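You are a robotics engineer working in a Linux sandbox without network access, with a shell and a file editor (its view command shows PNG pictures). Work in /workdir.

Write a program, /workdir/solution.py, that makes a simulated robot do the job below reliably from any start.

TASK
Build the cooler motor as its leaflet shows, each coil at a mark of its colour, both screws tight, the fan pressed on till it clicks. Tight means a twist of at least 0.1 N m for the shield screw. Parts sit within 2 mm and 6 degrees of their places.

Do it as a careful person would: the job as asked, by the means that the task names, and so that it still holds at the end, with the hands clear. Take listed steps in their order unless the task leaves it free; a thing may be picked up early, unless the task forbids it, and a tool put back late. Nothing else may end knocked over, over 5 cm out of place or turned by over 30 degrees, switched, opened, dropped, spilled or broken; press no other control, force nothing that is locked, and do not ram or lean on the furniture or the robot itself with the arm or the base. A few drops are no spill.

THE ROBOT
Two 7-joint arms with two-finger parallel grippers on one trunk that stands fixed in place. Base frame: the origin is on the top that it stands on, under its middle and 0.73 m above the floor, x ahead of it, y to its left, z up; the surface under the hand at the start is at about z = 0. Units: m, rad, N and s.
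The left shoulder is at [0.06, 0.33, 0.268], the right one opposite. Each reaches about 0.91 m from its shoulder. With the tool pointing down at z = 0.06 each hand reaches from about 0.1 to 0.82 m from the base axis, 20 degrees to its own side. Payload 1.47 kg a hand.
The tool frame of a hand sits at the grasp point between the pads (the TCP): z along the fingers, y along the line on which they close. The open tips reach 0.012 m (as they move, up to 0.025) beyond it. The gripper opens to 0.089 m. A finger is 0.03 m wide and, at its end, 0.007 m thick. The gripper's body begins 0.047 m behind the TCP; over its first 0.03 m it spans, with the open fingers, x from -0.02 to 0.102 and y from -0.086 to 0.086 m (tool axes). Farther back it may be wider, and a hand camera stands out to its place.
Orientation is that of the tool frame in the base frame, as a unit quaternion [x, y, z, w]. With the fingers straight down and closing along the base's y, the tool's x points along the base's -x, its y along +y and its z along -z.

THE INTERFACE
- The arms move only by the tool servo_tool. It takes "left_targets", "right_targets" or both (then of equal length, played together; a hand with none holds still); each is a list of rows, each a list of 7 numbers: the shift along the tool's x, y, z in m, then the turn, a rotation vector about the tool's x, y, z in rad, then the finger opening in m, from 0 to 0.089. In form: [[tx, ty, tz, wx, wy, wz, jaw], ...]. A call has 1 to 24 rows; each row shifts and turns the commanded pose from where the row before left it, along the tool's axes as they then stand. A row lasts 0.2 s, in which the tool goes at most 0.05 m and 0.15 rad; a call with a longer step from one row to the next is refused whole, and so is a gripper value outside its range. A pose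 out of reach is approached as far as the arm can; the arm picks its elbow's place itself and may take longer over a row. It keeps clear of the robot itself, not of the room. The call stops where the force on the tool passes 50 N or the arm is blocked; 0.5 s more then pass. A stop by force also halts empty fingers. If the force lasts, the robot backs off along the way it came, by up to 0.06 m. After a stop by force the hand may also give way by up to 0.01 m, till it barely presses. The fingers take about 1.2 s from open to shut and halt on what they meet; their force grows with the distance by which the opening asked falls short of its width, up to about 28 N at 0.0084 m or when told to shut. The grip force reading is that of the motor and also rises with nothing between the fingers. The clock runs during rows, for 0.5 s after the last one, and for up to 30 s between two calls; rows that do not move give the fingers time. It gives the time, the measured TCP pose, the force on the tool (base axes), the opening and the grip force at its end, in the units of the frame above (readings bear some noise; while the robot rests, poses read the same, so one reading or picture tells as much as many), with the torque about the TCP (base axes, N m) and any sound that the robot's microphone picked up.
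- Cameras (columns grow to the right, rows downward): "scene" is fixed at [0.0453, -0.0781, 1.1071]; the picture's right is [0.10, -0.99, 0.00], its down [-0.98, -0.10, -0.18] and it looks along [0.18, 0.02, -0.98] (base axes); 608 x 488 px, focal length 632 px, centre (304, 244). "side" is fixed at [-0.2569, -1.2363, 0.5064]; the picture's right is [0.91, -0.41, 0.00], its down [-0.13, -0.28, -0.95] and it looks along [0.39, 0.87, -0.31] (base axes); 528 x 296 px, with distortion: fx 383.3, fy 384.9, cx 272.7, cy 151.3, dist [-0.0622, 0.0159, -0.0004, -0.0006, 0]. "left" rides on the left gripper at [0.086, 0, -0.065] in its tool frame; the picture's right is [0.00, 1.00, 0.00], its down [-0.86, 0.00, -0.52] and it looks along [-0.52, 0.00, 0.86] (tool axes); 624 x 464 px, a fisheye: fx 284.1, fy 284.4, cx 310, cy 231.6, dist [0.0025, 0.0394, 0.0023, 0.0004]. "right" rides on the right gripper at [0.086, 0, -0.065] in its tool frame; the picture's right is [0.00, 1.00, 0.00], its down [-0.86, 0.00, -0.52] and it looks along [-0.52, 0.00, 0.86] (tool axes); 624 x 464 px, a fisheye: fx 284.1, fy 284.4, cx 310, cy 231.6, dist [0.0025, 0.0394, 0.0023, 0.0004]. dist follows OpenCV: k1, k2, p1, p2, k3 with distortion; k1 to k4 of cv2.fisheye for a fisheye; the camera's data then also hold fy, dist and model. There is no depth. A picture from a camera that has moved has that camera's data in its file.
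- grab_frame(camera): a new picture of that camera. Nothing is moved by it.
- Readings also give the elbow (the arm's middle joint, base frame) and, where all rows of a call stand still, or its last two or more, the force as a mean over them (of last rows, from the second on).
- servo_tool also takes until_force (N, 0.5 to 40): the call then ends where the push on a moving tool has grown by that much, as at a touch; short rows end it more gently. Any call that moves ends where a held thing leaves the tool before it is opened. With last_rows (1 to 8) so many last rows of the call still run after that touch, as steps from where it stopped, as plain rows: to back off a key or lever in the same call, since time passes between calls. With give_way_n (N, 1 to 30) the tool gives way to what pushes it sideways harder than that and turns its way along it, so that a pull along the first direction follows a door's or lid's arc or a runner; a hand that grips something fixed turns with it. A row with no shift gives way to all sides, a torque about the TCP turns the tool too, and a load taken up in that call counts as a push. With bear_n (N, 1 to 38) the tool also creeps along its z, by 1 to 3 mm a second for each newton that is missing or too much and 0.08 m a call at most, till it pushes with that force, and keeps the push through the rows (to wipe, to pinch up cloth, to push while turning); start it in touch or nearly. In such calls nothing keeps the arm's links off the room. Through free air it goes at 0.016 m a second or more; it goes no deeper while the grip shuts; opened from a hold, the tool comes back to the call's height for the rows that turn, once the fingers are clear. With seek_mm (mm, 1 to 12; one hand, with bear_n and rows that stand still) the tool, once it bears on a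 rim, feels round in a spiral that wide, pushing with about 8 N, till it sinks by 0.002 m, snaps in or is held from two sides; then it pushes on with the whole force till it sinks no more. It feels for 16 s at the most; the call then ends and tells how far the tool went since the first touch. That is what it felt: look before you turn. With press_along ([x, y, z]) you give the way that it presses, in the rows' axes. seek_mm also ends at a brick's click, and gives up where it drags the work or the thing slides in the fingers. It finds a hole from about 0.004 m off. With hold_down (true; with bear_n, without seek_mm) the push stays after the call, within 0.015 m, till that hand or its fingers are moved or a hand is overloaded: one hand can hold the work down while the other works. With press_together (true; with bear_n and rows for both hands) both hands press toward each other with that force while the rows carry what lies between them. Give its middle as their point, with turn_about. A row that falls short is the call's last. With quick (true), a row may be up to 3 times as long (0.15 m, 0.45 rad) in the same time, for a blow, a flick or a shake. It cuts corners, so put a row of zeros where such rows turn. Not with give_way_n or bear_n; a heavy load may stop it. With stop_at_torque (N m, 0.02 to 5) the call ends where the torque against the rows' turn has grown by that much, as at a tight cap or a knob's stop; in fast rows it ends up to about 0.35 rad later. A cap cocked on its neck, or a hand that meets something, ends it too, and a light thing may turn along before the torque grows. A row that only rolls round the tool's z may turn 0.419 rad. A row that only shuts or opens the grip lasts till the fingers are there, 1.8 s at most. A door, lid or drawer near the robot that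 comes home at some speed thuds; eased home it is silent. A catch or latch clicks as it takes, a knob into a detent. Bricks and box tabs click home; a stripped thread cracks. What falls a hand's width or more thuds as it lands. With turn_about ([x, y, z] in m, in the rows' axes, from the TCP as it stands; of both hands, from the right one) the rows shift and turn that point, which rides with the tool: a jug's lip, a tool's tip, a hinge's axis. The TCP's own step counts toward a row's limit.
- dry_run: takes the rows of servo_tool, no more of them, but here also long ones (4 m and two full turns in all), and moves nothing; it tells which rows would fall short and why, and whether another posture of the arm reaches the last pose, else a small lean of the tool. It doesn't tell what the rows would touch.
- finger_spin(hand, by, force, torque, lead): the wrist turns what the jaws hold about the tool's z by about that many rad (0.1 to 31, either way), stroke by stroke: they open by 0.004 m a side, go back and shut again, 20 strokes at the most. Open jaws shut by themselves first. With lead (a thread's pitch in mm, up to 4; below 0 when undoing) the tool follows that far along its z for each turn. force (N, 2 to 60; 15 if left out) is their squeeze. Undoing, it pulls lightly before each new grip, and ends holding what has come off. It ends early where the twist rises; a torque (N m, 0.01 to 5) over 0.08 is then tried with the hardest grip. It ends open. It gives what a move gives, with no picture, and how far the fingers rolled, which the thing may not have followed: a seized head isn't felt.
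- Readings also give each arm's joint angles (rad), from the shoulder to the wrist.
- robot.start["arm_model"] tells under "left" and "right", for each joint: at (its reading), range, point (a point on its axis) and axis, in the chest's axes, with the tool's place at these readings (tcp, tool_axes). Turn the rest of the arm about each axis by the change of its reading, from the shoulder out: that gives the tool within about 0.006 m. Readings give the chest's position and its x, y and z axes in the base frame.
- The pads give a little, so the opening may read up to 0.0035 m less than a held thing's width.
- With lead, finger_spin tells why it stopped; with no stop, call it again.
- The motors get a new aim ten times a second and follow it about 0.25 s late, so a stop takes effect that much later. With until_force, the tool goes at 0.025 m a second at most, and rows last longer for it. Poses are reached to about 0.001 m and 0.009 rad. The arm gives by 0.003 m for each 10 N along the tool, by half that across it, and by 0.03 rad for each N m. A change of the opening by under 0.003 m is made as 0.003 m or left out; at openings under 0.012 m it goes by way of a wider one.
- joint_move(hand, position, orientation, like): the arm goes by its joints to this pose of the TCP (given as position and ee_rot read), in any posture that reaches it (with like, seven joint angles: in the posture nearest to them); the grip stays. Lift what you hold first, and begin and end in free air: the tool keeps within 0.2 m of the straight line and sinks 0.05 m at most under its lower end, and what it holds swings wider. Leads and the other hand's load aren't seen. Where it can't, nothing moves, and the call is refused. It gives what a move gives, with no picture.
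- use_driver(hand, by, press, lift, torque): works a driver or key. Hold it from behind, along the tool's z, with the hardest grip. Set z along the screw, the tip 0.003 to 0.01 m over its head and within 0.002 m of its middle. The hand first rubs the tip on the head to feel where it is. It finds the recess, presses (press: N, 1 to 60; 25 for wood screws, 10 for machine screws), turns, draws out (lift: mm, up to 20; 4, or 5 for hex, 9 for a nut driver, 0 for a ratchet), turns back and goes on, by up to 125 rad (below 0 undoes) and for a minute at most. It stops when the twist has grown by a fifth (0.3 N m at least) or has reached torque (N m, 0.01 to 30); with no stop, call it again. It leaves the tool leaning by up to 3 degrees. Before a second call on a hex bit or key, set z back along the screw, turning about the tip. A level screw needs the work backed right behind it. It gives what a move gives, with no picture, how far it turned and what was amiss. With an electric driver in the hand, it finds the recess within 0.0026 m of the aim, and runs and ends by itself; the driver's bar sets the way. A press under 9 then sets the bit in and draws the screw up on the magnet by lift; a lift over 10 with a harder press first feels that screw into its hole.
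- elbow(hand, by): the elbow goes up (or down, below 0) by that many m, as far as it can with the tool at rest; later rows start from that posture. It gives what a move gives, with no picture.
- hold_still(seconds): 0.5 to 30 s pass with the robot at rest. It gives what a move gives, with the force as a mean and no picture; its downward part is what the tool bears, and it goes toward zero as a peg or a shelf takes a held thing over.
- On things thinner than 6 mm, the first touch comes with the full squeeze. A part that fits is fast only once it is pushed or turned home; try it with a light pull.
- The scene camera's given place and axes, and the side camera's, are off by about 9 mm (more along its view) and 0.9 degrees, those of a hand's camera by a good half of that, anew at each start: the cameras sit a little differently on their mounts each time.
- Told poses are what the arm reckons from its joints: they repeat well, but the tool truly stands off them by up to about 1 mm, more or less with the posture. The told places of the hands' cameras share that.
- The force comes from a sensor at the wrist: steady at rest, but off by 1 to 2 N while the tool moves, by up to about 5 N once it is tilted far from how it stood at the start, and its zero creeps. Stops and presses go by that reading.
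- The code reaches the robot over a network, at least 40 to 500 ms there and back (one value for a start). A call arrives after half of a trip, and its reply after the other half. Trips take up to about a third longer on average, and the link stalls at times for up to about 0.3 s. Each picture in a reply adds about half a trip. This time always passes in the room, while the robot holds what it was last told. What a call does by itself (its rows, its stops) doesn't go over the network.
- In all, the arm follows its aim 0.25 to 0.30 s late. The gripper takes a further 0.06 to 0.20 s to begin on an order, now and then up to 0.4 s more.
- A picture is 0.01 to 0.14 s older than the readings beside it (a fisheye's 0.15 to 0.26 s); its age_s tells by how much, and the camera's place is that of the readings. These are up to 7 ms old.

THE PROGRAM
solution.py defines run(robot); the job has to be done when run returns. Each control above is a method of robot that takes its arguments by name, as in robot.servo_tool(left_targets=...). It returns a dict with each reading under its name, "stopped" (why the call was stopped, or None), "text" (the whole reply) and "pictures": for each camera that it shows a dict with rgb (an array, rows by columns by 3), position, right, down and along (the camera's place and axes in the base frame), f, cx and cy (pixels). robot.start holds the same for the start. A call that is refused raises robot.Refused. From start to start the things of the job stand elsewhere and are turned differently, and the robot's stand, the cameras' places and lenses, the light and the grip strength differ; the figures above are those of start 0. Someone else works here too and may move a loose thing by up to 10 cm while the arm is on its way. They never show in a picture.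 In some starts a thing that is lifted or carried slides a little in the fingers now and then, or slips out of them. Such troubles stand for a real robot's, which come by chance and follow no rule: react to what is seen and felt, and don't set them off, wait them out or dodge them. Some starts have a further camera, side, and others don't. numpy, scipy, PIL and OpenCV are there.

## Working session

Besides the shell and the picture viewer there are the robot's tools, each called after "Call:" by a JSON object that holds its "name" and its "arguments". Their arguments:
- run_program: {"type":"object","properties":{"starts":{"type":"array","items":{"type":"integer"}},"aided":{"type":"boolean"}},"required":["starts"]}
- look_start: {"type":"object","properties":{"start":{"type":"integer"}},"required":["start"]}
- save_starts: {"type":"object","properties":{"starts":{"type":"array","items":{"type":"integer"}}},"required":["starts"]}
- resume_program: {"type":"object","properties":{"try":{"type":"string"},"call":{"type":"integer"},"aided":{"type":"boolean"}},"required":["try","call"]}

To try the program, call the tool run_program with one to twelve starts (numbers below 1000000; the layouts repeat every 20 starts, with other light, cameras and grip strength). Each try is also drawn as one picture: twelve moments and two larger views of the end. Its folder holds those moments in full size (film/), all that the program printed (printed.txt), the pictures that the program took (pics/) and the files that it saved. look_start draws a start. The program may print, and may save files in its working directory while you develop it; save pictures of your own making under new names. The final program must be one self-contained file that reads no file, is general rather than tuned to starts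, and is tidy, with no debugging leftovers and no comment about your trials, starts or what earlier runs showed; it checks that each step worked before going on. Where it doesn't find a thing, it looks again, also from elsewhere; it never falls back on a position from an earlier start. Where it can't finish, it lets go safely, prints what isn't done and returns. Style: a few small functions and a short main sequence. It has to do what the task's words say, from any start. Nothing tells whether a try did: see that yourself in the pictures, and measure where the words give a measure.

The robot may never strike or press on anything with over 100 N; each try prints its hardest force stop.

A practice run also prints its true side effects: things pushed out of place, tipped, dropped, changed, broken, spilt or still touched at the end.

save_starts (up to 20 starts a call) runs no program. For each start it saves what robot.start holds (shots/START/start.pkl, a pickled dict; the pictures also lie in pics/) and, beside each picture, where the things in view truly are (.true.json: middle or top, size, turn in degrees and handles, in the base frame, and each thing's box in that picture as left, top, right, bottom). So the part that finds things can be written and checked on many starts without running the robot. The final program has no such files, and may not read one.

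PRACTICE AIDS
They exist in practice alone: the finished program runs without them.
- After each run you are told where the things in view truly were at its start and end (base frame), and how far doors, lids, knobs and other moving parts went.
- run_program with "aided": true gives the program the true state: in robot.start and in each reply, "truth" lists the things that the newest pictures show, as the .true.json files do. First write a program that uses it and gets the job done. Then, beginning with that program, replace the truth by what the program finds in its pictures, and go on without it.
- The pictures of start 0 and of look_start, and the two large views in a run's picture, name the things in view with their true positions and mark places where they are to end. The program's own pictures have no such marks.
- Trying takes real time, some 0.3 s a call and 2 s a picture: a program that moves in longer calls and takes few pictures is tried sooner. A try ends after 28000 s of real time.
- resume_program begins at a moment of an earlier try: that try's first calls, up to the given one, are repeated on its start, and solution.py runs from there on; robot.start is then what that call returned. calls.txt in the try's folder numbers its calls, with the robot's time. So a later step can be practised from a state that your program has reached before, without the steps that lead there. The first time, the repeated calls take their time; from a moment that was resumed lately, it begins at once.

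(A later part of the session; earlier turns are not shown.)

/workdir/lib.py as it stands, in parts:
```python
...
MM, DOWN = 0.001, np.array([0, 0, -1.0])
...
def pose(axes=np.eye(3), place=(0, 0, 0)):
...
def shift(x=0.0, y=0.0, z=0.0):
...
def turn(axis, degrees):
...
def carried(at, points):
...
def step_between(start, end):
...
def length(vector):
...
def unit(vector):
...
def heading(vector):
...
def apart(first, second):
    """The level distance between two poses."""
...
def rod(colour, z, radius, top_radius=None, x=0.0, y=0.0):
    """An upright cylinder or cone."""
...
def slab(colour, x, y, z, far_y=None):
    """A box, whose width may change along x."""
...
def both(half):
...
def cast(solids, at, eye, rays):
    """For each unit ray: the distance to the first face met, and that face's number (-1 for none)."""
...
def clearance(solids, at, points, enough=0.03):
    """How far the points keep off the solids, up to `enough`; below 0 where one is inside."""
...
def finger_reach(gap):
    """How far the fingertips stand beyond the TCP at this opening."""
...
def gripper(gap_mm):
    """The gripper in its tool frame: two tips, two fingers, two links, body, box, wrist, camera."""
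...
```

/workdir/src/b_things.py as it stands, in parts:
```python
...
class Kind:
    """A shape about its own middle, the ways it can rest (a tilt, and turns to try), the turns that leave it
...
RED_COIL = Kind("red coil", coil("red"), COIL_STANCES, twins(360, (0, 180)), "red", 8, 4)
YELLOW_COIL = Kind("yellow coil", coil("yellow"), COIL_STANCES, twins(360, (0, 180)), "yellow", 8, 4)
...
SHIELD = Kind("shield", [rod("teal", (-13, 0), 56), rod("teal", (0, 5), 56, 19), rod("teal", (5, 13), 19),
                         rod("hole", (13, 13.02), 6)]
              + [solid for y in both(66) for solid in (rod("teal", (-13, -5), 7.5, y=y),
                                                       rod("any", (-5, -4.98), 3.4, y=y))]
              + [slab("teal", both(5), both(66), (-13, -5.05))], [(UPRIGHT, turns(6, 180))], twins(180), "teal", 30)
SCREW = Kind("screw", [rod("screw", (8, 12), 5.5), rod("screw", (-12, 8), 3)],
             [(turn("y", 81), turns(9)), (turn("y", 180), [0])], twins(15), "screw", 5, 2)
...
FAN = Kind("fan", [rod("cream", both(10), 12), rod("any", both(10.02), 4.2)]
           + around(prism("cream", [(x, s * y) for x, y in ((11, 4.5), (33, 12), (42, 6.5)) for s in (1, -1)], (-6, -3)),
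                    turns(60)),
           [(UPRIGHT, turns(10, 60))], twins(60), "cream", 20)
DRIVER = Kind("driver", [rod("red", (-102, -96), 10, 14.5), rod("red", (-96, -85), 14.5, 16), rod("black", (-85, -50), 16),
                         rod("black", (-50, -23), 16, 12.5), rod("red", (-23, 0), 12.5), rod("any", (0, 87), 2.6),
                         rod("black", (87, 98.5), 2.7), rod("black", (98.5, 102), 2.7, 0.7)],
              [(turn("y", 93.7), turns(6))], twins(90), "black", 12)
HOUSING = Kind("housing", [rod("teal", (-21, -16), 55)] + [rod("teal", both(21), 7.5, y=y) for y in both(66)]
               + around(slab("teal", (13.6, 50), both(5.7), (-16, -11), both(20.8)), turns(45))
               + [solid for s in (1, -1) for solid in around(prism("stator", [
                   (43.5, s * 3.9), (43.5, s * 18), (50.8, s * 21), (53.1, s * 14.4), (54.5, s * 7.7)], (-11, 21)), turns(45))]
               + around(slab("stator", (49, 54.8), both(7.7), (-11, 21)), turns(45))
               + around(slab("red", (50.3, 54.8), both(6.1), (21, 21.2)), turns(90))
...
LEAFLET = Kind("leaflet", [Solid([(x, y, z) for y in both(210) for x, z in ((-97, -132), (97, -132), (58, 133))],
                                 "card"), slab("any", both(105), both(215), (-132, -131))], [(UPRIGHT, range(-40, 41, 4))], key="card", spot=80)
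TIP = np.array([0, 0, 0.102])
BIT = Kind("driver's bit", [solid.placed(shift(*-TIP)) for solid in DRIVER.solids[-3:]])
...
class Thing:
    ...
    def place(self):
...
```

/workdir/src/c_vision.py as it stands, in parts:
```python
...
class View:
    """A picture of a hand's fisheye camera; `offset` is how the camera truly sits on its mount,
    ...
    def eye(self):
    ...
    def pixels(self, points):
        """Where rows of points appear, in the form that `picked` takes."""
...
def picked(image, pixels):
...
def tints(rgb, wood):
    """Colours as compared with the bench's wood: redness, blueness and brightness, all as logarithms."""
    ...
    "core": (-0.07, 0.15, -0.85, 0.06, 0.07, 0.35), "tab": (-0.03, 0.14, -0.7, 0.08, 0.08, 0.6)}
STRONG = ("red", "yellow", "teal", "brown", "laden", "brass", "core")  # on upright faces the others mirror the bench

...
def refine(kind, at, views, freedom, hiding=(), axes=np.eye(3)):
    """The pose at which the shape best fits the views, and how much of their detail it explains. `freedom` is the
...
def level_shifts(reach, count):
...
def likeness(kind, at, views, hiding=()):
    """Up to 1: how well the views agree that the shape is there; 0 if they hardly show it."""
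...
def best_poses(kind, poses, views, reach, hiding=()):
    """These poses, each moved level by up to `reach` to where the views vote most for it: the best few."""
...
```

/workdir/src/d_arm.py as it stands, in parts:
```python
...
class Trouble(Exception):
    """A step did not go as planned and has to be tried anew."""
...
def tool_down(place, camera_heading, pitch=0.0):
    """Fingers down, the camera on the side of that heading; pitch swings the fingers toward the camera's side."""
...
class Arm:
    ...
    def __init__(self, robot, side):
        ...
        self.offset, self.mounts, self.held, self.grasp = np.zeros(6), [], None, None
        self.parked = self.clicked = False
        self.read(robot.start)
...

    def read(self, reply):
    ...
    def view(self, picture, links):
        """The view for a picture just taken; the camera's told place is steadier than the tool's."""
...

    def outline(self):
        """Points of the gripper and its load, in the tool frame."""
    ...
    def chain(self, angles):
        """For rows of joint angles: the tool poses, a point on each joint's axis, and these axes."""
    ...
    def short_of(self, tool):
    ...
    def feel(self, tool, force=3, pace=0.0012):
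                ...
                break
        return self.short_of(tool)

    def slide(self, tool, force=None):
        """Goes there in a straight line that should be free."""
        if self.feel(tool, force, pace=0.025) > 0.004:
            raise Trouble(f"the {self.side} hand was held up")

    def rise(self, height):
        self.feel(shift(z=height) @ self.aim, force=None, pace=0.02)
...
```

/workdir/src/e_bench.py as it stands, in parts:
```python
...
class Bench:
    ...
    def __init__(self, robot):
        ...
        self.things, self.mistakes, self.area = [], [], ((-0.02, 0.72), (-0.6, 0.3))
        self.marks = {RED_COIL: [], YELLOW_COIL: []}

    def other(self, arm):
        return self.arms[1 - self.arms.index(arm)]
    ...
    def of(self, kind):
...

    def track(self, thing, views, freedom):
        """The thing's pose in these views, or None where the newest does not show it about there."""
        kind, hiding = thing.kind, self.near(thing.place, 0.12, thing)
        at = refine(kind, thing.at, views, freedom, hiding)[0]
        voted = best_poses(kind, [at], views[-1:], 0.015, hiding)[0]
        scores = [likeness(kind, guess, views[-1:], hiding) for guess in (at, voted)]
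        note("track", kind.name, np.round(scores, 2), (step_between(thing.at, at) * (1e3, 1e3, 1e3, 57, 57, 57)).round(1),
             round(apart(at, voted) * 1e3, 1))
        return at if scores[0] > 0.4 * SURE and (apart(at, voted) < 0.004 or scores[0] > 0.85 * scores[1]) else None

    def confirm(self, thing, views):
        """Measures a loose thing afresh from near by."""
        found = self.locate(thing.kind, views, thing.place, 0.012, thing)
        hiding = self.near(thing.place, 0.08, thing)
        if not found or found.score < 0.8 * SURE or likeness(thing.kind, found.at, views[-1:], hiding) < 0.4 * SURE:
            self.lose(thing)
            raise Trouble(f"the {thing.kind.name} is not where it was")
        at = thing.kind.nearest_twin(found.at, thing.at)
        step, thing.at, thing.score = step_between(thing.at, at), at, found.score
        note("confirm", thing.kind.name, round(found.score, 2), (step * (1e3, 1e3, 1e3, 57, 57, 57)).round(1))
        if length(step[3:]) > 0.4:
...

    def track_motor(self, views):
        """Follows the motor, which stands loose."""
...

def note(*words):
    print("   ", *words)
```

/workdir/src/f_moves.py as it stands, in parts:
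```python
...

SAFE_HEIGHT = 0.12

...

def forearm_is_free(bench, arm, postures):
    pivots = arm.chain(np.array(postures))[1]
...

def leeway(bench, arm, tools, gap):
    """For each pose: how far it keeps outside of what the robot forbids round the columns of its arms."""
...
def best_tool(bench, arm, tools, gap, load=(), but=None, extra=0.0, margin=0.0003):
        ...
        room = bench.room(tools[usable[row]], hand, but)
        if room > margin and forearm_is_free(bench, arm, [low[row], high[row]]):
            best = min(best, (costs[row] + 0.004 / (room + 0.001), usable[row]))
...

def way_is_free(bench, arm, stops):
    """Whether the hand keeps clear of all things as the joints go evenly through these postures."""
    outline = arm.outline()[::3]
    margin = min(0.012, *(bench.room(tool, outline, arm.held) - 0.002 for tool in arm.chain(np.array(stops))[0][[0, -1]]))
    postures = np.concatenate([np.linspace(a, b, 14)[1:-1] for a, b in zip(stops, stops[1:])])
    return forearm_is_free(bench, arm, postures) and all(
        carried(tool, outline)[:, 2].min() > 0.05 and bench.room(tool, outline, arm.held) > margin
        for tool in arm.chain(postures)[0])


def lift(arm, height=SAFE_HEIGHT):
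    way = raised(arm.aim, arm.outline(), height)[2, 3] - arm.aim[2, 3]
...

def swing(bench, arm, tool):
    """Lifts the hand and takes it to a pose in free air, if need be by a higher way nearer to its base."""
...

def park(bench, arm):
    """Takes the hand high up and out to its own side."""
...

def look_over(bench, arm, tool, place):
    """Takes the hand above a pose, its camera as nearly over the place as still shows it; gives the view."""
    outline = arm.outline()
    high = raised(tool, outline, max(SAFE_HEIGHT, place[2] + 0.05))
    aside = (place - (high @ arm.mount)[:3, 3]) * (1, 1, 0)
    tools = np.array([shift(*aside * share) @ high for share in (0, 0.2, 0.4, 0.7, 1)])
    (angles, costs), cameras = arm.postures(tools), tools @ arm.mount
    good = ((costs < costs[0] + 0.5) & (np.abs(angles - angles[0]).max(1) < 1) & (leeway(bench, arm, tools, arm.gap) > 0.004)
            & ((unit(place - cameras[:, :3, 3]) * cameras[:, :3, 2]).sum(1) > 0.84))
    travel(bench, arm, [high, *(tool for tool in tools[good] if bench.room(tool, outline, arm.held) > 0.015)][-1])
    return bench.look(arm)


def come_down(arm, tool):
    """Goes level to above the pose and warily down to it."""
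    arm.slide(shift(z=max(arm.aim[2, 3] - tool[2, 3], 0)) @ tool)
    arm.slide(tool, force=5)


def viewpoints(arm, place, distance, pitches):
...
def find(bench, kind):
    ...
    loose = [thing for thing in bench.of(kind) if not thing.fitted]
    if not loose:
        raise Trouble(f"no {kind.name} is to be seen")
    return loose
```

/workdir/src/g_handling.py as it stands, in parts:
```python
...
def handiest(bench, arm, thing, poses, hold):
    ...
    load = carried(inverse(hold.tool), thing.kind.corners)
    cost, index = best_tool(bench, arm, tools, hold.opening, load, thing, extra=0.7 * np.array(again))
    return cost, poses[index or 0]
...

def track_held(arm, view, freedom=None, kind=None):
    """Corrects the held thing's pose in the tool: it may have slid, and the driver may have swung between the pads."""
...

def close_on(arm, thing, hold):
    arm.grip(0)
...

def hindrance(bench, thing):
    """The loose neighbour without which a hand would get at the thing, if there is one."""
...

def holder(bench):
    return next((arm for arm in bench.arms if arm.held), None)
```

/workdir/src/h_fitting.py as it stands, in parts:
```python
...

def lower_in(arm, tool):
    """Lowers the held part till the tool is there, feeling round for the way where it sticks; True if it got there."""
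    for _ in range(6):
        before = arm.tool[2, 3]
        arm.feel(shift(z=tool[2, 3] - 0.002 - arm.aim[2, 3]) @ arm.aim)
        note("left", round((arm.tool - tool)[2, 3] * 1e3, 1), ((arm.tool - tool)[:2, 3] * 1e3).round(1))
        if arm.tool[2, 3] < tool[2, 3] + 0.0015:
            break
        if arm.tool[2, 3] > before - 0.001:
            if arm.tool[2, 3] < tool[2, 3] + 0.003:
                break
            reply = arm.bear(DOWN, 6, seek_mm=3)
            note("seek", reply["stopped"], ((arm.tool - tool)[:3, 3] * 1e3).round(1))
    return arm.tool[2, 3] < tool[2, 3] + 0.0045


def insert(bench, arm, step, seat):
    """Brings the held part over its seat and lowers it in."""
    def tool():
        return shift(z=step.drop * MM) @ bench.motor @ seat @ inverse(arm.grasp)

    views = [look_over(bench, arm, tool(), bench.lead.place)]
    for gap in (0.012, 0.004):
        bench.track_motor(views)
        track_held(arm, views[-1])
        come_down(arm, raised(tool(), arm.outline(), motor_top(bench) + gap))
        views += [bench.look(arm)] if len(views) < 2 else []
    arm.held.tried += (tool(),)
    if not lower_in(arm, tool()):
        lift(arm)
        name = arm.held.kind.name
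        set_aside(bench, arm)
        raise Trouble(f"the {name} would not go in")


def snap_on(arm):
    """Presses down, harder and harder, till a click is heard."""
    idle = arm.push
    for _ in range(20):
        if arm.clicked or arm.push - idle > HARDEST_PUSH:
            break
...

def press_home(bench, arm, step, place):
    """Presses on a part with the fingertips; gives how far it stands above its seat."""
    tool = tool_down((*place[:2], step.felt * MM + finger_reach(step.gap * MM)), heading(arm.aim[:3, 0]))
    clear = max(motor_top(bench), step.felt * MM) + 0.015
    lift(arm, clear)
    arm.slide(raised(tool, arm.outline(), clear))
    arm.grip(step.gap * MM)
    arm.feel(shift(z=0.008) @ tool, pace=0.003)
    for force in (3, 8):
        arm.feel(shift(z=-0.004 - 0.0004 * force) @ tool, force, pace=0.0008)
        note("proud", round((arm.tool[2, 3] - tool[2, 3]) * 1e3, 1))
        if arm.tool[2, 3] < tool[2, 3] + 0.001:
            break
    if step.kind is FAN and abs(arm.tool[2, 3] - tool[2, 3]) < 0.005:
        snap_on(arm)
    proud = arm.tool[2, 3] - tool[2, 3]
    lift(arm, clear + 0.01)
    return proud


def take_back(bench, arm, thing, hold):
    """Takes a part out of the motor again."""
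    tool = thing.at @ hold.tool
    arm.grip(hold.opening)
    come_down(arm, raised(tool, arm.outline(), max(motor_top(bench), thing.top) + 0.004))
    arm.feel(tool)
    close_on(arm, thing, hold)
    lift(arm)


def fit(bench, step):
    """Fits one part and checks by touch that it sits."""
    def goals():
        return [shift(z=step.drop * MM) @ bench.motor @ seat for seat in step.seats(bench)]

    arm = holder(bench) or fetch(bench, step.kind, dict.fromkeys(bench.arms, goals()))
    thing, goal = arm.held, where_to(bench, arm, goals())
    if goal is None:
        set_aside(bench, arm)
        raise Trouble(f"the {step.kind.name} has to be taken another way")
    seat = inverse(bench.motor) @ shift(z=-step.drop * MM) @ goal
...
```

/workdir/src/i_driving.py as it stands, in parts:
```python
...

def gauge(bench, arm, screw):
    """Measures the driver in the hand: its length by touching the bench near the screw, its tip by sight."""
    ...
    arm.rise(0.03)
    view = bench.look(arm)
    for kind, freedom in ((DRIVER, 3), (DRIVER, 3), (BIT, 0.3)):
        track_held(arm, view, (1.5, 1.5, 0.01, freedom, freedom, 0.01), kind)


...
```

```bash
cd /workdir; cat > ed.py <<'E'
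def sub(p,a,b):
    p='src/'+p if not p.startswith('src') else p
    s=open(p).read(); assert a in s,(p,a[:60]); open(p,'w').write(s.replace(a,b,1))
def between(p,a,b,new):
    p='src/'+p; s=open(p).read(); i=s.index(a); j=s.index(b,i+1) if b else len(s); open(p,'w').write(s[:i]+new+s[j:])
E
python - <<'E'
from ed import *
# things
sub('b_things.py','SCREW = Kind("screw"','''CLOSED = Kind("closed motor", [*SHIELD.solids[:3], rod("other", (-55, -13), 54.8), slab("other", both(5), both(66), (-55, -5.05))]
              + [solid for y in both(66) for solid in (rod("other", (-55, -5), 7.5, y=y), rod("any", (-5, 2), 5, y=y))],
              key="teal", spot=10)  # in the shield's frame
SCREW = Kind("screw"''')
sub('c_vision.py','"brass", "core")  #','"brass", "core", "other")  #')
# arm
sub('d_arm.py','''                break
        return self.short_of(tool)

    def slide(self, tool, force=None):
        """Goes there in a straight line that should be free."""
        if self.feel(tool, force, pace=0.025) > 0.004:
            raise Trouble(f"the {self.side} hand was held up")
''','''                break
        self.halted = bool(stopped)
        if not stopped and self.short_of(self.aim) > 0.002:
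            self.aim = self.tool
        return self.short_of(tool)

    def slide(self, tool, force=None):
        """Goes there in a straight line that should be free."""
        if self.feel(tool, force, pace=0.025) > 0.004 and (self.halted or self.feel(tool, force, pace=0.025) > 0.004):
            raise Trouble(f"the {self.side} hand was held up")
''')
sub('d_arm.py','self.parked = self.clicked = False','self.parked = self.clicked = self.halted = False')
# bench
sub('e_bench.py','''        self.marks = {RED_COIL: [], YELLOW_COIL: []}
''','''        self.marks = {RED_COIL: [], YELLOW_COIL: []}
        self.unchecked = None  # the arm, the part and the hold of a part that was let go over its seat
''')
between('e_bench.py','    def track(self','    def confirm(','''    def track(self, thing, views, freedom):
        """The pose in these views of the motor's leading part, or None where the newest does not show it about there."""
        kind, hiding = self.seen_as(thing, 0.12)
        turned = best_poses(kind, [thing.at @ turn("z", angle) for angle in range(-15, 16, 3)], views, 0.005, hiding)[0]
        starts = [thing.at, turned] if length(step_between(thing.at, turned) * (8, 8, 0, 0, 0, 1)) > 0.03 else [thing.at]
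        at = max((refine(kind, start, views, freedom, hiding) for start in starts), key=lambda fit: fit[1])[0]
        voted = best_poses(kind, [at], views[-1:], 0.015, hiding)[0]
        scores = [likeness(kind, guess, views[-1:], hiding) for guess in (at, voted)]
        note("track", kind.name, np.round(scores, 2), (step_between(thing.at, at) * (1e3, 1e3, 1e3, 57, 57, 57)).round(1),
             round(apart(at, voted) * 1e3, 1), len(starts))
        return at if scores[0] > 0.4 * SURE and (apart(at, voted) < 0.004 or scores[0] > 0.85 * scores[1]) else None

    def seen_as(self, lead, reach):
        """The shape that the motor shows with this leading part, and the things round it that may hide some of it."""
        hiding = self.near(lead.place, reach, lead)
        if lead.kind is HOUSING:
            return HOUSING, hiding
        return CLOSED, [thing for thing in hiding if not (thing.fitted and thing.kind in (HOUSING, SCREW))]

''')
between('e_bench.py','    def track_motor(self','\n\ndef note(','''    def move_motor(self, change):
        for thing in self.things:
            if thing.fitted:
                thing.at = change @ thing.at

    def track_motor(self, views):
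        """Follows the motor, which stands loose."""
        lead = self.lead
        at = self.track(lead, views, (2, 2, 1 if len(views) > 1 else 0.1, 0.01, 0.01, 3))
        moved = at is None
        if moved:
            at = self.whereabouts(lead, views[-1:])
        self.move_motor(shift(z=lead.place[2] - at[2, 3]) @ at @ inverse(lead.at))
        if moved:
            raise Trouble("the motor is not where it was")

    def whereabouts(self, lead, views):
        """The pose of the motor's leading part after the motor has been moved."""
        kind, hiding = self.seen_as(lead, 0.25)
        hiding = [thing for thing in hiding if not thing.fitted]
        at = best_poses(kind, [lead.at @ turn("z", angle) for angle in range(-90, 90, 6)], views, 0.11, hiding)[0]
        at = refine(kind, at, views, (4, 4, 0.1, 0.01, 0.01, 8), hiding)[0]
        return at if likeness(kind, at, views, hiding) > 0.5 * SURE else lead.at
''')
# moves
between('f_moves.py','def forearm_is_free(','def leeway(','''def forearm_room(bench, arm, postures):
    """How far the forearm's middle keeps off the tall things in these postures, up to what it needs."""
    pivots = arm.chain(np.array(postures))[1]
    line = np.linspace(pivots[:, 3], pivots[:, 4], 10).reshape(-1, 3)
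    return min(clearance(thing.kind.solids, thing.at, line, FOREARM) for thing in bench.of(LEAFLET) + bench.stands[:1])


''')
sub('f_moves.py','SAFE_HEIGHT = 0.12','SAFE_HEIGHT, FOREARM = 0.12, 0.055')
sub('f_moves.py','if room > margin and forearm_is_free(bench, arm, [low[row], high[row]]):','if room > margin and forearm_room(bench, arm, [low[row], high[row]]) >= FOREARM:')
between('f_moves.py','def way_is_free(','def lift(','''def way_is_free(bench, arm, stops):
    """Whether the arm keeps clear of all things, or as clear as at its ends, as the joints go evenly through these postures."""
    outline, ends = arm.outline()[::3], np.array(stops)[[0, -1]]
    margin = min(0.012, *(bench.room(tool, outline, arm.held) - 0.002 for tool in arm.chain(ends)[0]))
    postures = np.concatenate([np.linspace(a, b, 14)[1:-1] for a, b in zip(stops, stops[1:])])
    return forearm_room(bench, arm, postures) > forearm_room(bench, arm, ends) - 0.005 and all(
        carried(tool, outline)[:, 2].min() > 0.05 and bench.room(tool, outline, arm.held) > margin
        for tool in arm.chain(postures)[0])


''')
between('f_moves.py','def swing(','def park(','''def leap(bench, arm, tool):
    """Takes the hand to a pose by the joints, if need be by way of a higher one; False if there is no such way."""
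    for share, height in ((None, 0), (1, 0.17), (0.85, 0.22), (0.7, 0.3), (1.2, 0.3)):
        tools = [tool]
        if share:
            middle = arm.chain((arm.angles + arm.postures(tools)[0]) / 2)[0][0]
            middle[:2, 3] = arm.base[:2] + share * (middle[:2, 3] - arm.base[:2])
            tools.insert(0, raised(middle, arm.outline(), height))
        angles, costs = arm.postures(tools)
        if np.isfinite(costs).all() and way_is_free(bench, arm, [arm.angles, *angles]) and all(map(arm.jump, tools, angles)):
            return True
    return False


def gate(bench, arm, tool):
    """A roomier pose from which a straight way leads to this one, or else the pose itself."""
    for x, y in ((0.32, 0.6), (0.36, 1), (0.3, 0), (0.2, 1.7), (0, 1.7)):
        way = np.array([x, y * arm.base[1], 0.25]) - tool[:3, 3]
        tools = np.array([shift(*share * way * min(1, 0.18 / length(way))) @ tool for share in (0, 0.33, 0.67, 1)])
        angles, costs = arm.postures(tools)
        if (np.isfinite(costs).all() and np.abs(np.diff(angles, axis=0)).max() < 1 and way_is_free(bench, arm, angles)
                and leeway(bench, arm, tools[1:], arm.gap).min() > 0):
            return tools[-1]
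    return tool


def swing(bench, arm, tool):
    """Lifts the hand and takes it to a pose in free air. Out of a tight spot, and into one, it goes in a straight line."""
    lift(arm)
    if leap(bench, arm, tool):
        return
    for height in (SAFE_HEIGHT, 0.25):
        lift(arm, height)
        arm.feel(gate(bench, arm, arm.aim), force=None, pace=0.025)
        if leap(bench, arm, tool):
            return
        if leap(bench, arm, gate(bench, arm, tool)):
            return arm.slide(tool)
    raise Trouble(f"the {arm.side} arm finds no way")


''')
between('f_moves.py','def look_over(','def come_down(','''def look_over(bench, arm, tool, place):
    """Takes the hand above a pose, its camera as nearly over the place as still shows it; gives the view."""
    def shown(tool):
        camera = tool @ arm.mount
        rays = unit(place + level_shifts(0.005, 2) - camera[:3, 3])
        return (rays @ camera[:3, 2]).mean() > 0.84 and cast(gripper(round(arm.gap / MM))[:-1], tool, camera[:3, 3], rays)[1].max() < 0

    outline = arm.outline()
    high = raised(tool, outline, max(SAFE_HEIGHT, place[2] + 0.05))
    aside = (place - (high @ arm.mount)[:3, 3]) * (1, 1, 0)
    tools = np.array([shift(*aside * share) @ high @ shift(y=side) for side in (0, -0.02, 0.02) for share in (1, 0.7, 0.4, 0.2, 0)])
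    (angles, costs), (plain, cost) = arm.postures(tools), arm.postures([high])
    good = (costs < cost + 0.5) & (np.abs(angles - plain).max(1) < 1) & (leeway(bench, arm, tools, arm.gap) > 0.004)
    travel(bench, arm, next((tool for tool, posture in zip(tools[good], angles[good]) if shown(tool) and bench.room(
        tool, outline, arm.held) > 0.015 and forearm_room(bench, arm, [posture]) >= FOREARM), high))
    return bench.look(arm)


''')
sub('f_moves.py','''    if not loose:
        raise''','''    if not loose:
        bench.mistakes.clear()
        raise''')
# handling
sub('g_handling.py','extra=0.7 * np.array(again))','extra=0.7 * np.array(again) ** 2)')
between('g_handling.py','def track_held(','def close_on(','''def track_held(arm, view, freedom=None):
    """Corrects the held thing's pose in the tool: it may have slid, and the driver may have swung between the pads."""
    freedom = freedom or ((0.3, 0.5, 1.5, 1, 3, 1) if arm.held.kind is DRIVER else (0.05, 0.4, 1, 0.3, 0.05, 1))
    at = refine(arm.held.kind, view.tool @ arm.grasp, [arm.unmasked(view)], freedom, axes=view.tool[:3, :3])[0]
    note("held", arm.held.kind.name, (step_between(arm.grasp, inverse(view.tool) @ at) * (1e3, 1e3, 1e3, 57, 57, 57)).round(1))
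    arm.held.at, arm.grasp = at, inverse(view.tool) @ at


''')
sub('d_arm.py','''    def outline(self):''','''    def unmasked(self, view):
        """The same view with the held thing left in it."""
        return View(view.picture, view.tool, self.gap, self.offset)

    def outline(self):''')
between('g_handling.py','def hindrance(','def holder(','''def hindrance(bench, place, way, but):
    """The loose thing near a place without which `way()` gives a way, if there is one."""
    for other in sorted(bench.near(place, 0.15, but), key=lambda other: length(other.place - place)):
        if other.kind in HOLDS and not other.fitted:
            score, other.score = other.score, 0.0
            found, other.score = way(), score
            if found:
                return other
    return None


def shift_over(bench, thing, goals):
    """Moves a thing to a better spot, or else what keeps the hands from it or from its goals."""
    def placeable():
        return any(np.isfinite(handiest(bench, arm, thing, goals[arm], hold)[0]) for arm in goals for hold in HOLDS[thing.kind])

    if placeable():
        moved, way = thing, way_aside(bench, thing, goals) or way_aside(bench, thing)
        if not way:
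            moved = hindrance(bench, thing.place, lambda: way_aside(bench, thing), thing)
    else:
        moved, way = hindrance(bench, next(iter(goals.values()))[0][:3, 3], placeable, thing), None
    way = way or moved and way_aside(bench, moved)
    if not way:
        bench.lose(moved or thing)
        raise Trouble(f"neither hand gets at the {thing.kind.name} or its place")
    (arm, hold, twin), poses = way
    pick(bench, moved, arm, hold, twin)
    at = where_to(bench, arm, poses)
    return set_aside(bench, arm) if at is None else lay_down(bench, arm, at)


def fetch(bench, kind, goals):
    """Takes a thing of that kind so that it can be brought to one of the goals; gives the arm that has it."""
    things = sorted(find(bench, kind), key=lambda thing: 0.1 * len(thing.tried) - bench.merit(thing))
    for _ in range(4):
        for thing in things:
            move = best_move(bench, thing, thing.at, goals, HOLDS[kind])
            if move:
                pick(bench, thing, *move)
                return move[0]
        shift_over(bench, things[0], goals)
    raise Trouble(f"the {kind.name} cannot be taken the right way")


''')
# fitting
between('h_fitting.py','def lower_in(','def snap_on(','''def lower_in(arm, tool):
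    """Lowers the held part till the tool is there, feeling round for the way where it sticks; True if it got there."""
    seeks = 2
    for force in (3, 3, 6, 6, 6, 6, 6):
        before = arm.tool[2, 3]
        arm.feel(shift(z=tool[2, 3] - 0.002 - arm.aim[2, 3]) @ arm.aim, force)
        left = arm.tool[2, 3] - tool[2, 3]
        note("left", round(left * 1e3, 1), ((arm.tool - tool)[:2, 3] * 1e3).round(1))
        stuck = arm.tool[2, 3] > before - 0.001
        if left < 0.0015 or stuck and seeks < 1 + (left < 0.003):
            break
        if stuck:
            reply, seeks = arm.bear(DOWN, 6, seek_mm=3), seeks - 1
            note("seek", reply["stopped"], ((arm.tool - tool)[:3, 3] * 1e3).round(1))
    return arm.tool[2, 3] < tool[2, 3] + 0.0045


def insert(bench, arm, step, seat):
    """Brings the held part over its seat, lowers it in and lets go."""
    def tool():
        return shift(z=step.drop * MM) @ bench.motor @ seat @ inverse(arm.grasp)

    thing, views = arm.held, [look_over(bench, arm, tool(), bench.lead.place)]
    for gap in (0.012, 0.004):
        bench.track_motor(views)
        track_held(arm, views[-1])
        come_down(arm, raised(tool(), arm.outline(), motor_top(bench) + gap))
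        views += [bench.look(arm)] if len(views) < 2 else []
    thing.tried += (tool(),)
    hold, arm.clicked, stuck = arm.hold(), False, False
    with suppress(Trouble):  # if the part slips out now, touch will tell whether it is in
        stuck = not lower_in(arm, tool())
    if stuck:
        lift(arm)
        if len(thing.tried) % 2:
            set_aside(bench, arm)
        raise Trouble(f"the {thing.kind.name} would not go in")
    if 0.0015 < apart(arm.tool, tool()) and step.kind is not SCREW:
        bench.move_motor(shift(*(arm.tool - tool())[:2, 3]))
    thing.at, thing.fitted, thing.score = bench.motor @ seat, True, 1.0
    bench.unchecked = arm, thing, hold
    arm.held = None
    arm.grip(hold.opening)


''')
between('h_fitting.py','def press_home(',None,'''def press_home(bench, arm, step, place):
    """Presses on a part with the fingertips; gives how far it stands above its seat."""
    tool = tool_down((*place[:2], step.felt * MM + finger_reach(step.gap * MM)), heading(arm.aim[:3, 0]))
    clear = max(motor_top(bench), step.felt * MM) + 0.015
    lift(arm, clear)
    arm.slide(raised(tool, arm.outline(), clear))
    arm.grip(step.gap * MM)
    arm.feel(shift(z=0.008) @ tool, pace=0.003)
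    for force, enough in ((3, 0.001), (8, 0.002), (16, 0.002), (3, 0.002)):
        arm.feel(shift(z=-0.004 - 0.0004 * force) @ tool, force, pace=0.0008)
        note("proud", round((arm.tool[2, 3] - tool[2, 3]) * 1e3, 1))
        if arm.tool[2, 3] < tool[2, 3] + enough or step.kind is FAN and force > 3:
            break
        if force > 10:
            arm.bear(DOWN, 10, seek_mm=1.5)  # a cocked part comes straight when it is wiggled
            arm.rise(0.004)
    if step.kind is FAN and abs(arm.tool[2, 3] - tool[2, 3]) < 0.005:
        snap_on(arm)
    proud = arm.tool[2, 3] - tool[2, 3]
    lift(arm, clear + 0.01)
    return proud


def lugs_are_home(bench, arm, shield):
    arm.grip(0.05)
    at = bench.track(shield, [bench.look(arm)], (1.5, 1.5, 0.1, 0.01, 0.01, 3))
    return at is not None and length(step_between(shield.at, at)[3:]) < 0.045


def take_back(bench, arm, thing, hold, proud):
    """Takes a part that stands so far off its seat out of the motor again."""
    loose = Thing(thing.kind, shift(z=proud) @ thing.at, 1.0, tried=thing.tried)
    tool = loose.at @ hold.tool
    arm.grip(hold.opening)
    come_down(arm, raised(tool, arm.outline(), max(motor_top(bench), loose.top) + 0.004))
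    arm.feel(tool)
    close_on(arm, loose, hold)
    lift(arm)
    bench.things[bench.things.index(thing)] = loose


def bring(bench, step):
    """Puts a part into one of its seats."""
    def goals():
        return [shift(z=step.drop * MM) @ bench.motor @ seat for seat in step.seats(bench)]

    arm = holder(bench) or fetch(bench, step.kind, dict.fromkeys(bench.arms, goals()))
    goal = where_to(bench, arm, goals()) if arm.held.kind is step.kind else None
    if goal is None:
        set_aside(bench, arm)
        raise Trouble(f"the {step.kind.name} has to be taken another way")
    insert(bench, arm, step, inverse(bench.motor) @ shift(z=-step.drop * MM) @ goal)


def fit(bench, step):
    """Fits one part and checks by touch that it sits."""
    if bench.unchecked:
        arm, thing, hold = bench.unchecked
        bench.track_motor([look_over(bench, arm, thing.at @ hold.tool, bench.lead.place)])
    else:
        bring(bench, step)
        arm, thing, hold = bench.unchecked
    proud = press_home(bench, arm, step, thing.place)
    sits = arm.clicked if step.kind is FAN else -0.0025 < proud < 0.002
    sits = sits and (step.kind is not SHIELD or lugs_are_home(bench, arm, thing))
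    if not sits and proud > -0.0025:
        take_back(bench, arm, thing, hold, proud)
    elif not sits:
        thing.score, thing.fitted = 0.0, False
    bench.unchecked = None
    if not sits:
        raise Trouble(f"the {step.kind.name} does not sit right ({proud / MM:.1f} mm high)")
''')
# driving
sub('i_driving.py','def gauge(bench, arm, screw):','''def sight_tip(arm, views):
    """Finds the driver's dark tip in pictures with different backgrounds: it swings between the pads as it works."""
    def darkness(view):
        def brightness(*spots):
            return np.mean([picked(image, view.pixels(carried(view.tool, tips + np.array(spot) * MM))) for spot in spots], 0)
        image = tints(view.rgb, view.wood)[2]
        beside = [brightness((0, y, -4), (0, y, -12)) for y in both(5.5)] + [brightness((-4, -1.5, 0), (-4, 1.5, 0), (-6, 0, 0))]
        return np.min(beside, axis=0) - brightness(*product([0], (-1, 0, 1), (-3, -6)))

    def point_at(tip):
        arm.grasp = pose(Rotation.align_vectors([tip - (0, 0, 0.012)], [(0, 0, 1)])[0].as_matrix(), tip) @ shift(*-TIP)

    x, y = np.meshgrid(np.arange(-0.03, 0.03, 0.0005), np.arange(-0.01, 0.01, 0.0005))
    tips = np.dstack([x, y, np.full(x.shape, tip_of(arm, np.eye(4))[2])])
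    point_at(tips.reshape(-1, 3)[np.min([darkness(view) for view in views], axis=0).argmax()])
    fits = [inverse(view.tool) @ refine(BIT, view.tool @ arm.grasp @ shift(*TIP), [arm.unmasked(view)],
                                        (1, 1, 0.01, 0.3, 0.3, 0.01), axes=view.tool[:3, :3])[0] for view in views]
    note("tip", (tip_of(arm, np.eye(4)) * 1e3).round(1), (np.array(fits)[:, :2, 3] * 1e3).round(1).tolist())
    point_at(np.mean(fits, axis=0)[:3, 3])


def gauge(bench, arm, screw):''')
sub('i_driving.py','''    view = bench.look(arm)
    for kind, freedom in ((DRIVER, 3), (DRIVER, 3), (BIT, 0.3)):
        track_held(arm, view, (1.5, 1.5, 0.01, freedom, freedom, 0.01), kind)
''','''    view = bench.look(arm)
    arm.slide(shift(0.008, 0.008, 0.01) @ arm.aim)
    sight_tip(arm, [view, bench.look(arm)])
''')
E
grep -n "release()" src/*.py; ./mk.sh; sed -n 1,30p t21.py | cut -c1-240
```

```text
src/g_handling.py:133:    arm.release()
from dev import *
import lib,sys
lib.note=lambda *a: None
import os
FLIP=int(os.environ.get('FLIP',180))
def truth_bench(n):
    B=Bench(Fake(n)); T=all_truth(n); w=next(t for t in T if 'washer' in t['name']); H=np.array([w['centre'][0]+.115,w['centre'][1]+.182,0])
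    B.things=[Thing(HOUSING,shift(*H)@shift(z=.021),1,True),Thing(LEAFLET,shift(*H)@shift(.274,0,.132),1),Thing(BLOCK,shift(*H)@shift(.09,-.24,.0075),1),Thing(RAIL,shift(*H)@shift(-.115,-.245,.004),1)]
    for t in T:
        k=kind_of(t)
        if k in (HOUSING,LEAFLET): continue
        at=true_pose(t)
        if k is SCREW: at=k.resting(shift(*t['centre'])@turn('z',t['yaw']+FLIP)@k.stances[0][0])
        if k is ROTOR and t['tilt']>10: at=k.resting(shift(*t['centre'])@turn('z',t['yaw'])@turn('y',t['tilt']))
        B.things.append(Thing(k,at,1))
    B.marks={RED_COIL:[0,90,180,270],YELLOW_COIL:[45,135,225,315]}
    for a in B.arms: B.look(a,B.robot.start)
    return B,H
if __name__=='__main__':
  for n in range(int(sys.argv[1]),int(sys.argv[2])):
    B,H=truth_bench(n); out=[]; t0=time.time()
    for st in BEFORE_SCREWING+AFTER_SCREWING:
        th=next((t for t in B.of(st.kind) if not t.fitted),None)
        if not th: out.append(st.kind.name[:3]+':-'); continue
        seats=st.seats(B); goals=[shift(z=st.drop*MM)@B.motor@s for s in seats]; log=[]; lib.note=lambda *a: log.append(a)
        mv=best_move(B,th,th.at,dict.fromkeys(B.arms,goals),HOLDS[st.kind])
        if mv:
            c,at=handiest(B,mv[0],th,goals,mv[1]); th.at=shift(z=-st.drop*MM)@at
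            out.append(f"{st.kind.name[:3]}:{mv[0].side[0]}{log[0][2]}"+(f"/{mv[1].cost:.0f}" if mv[1].cost else ''))
        else:
```

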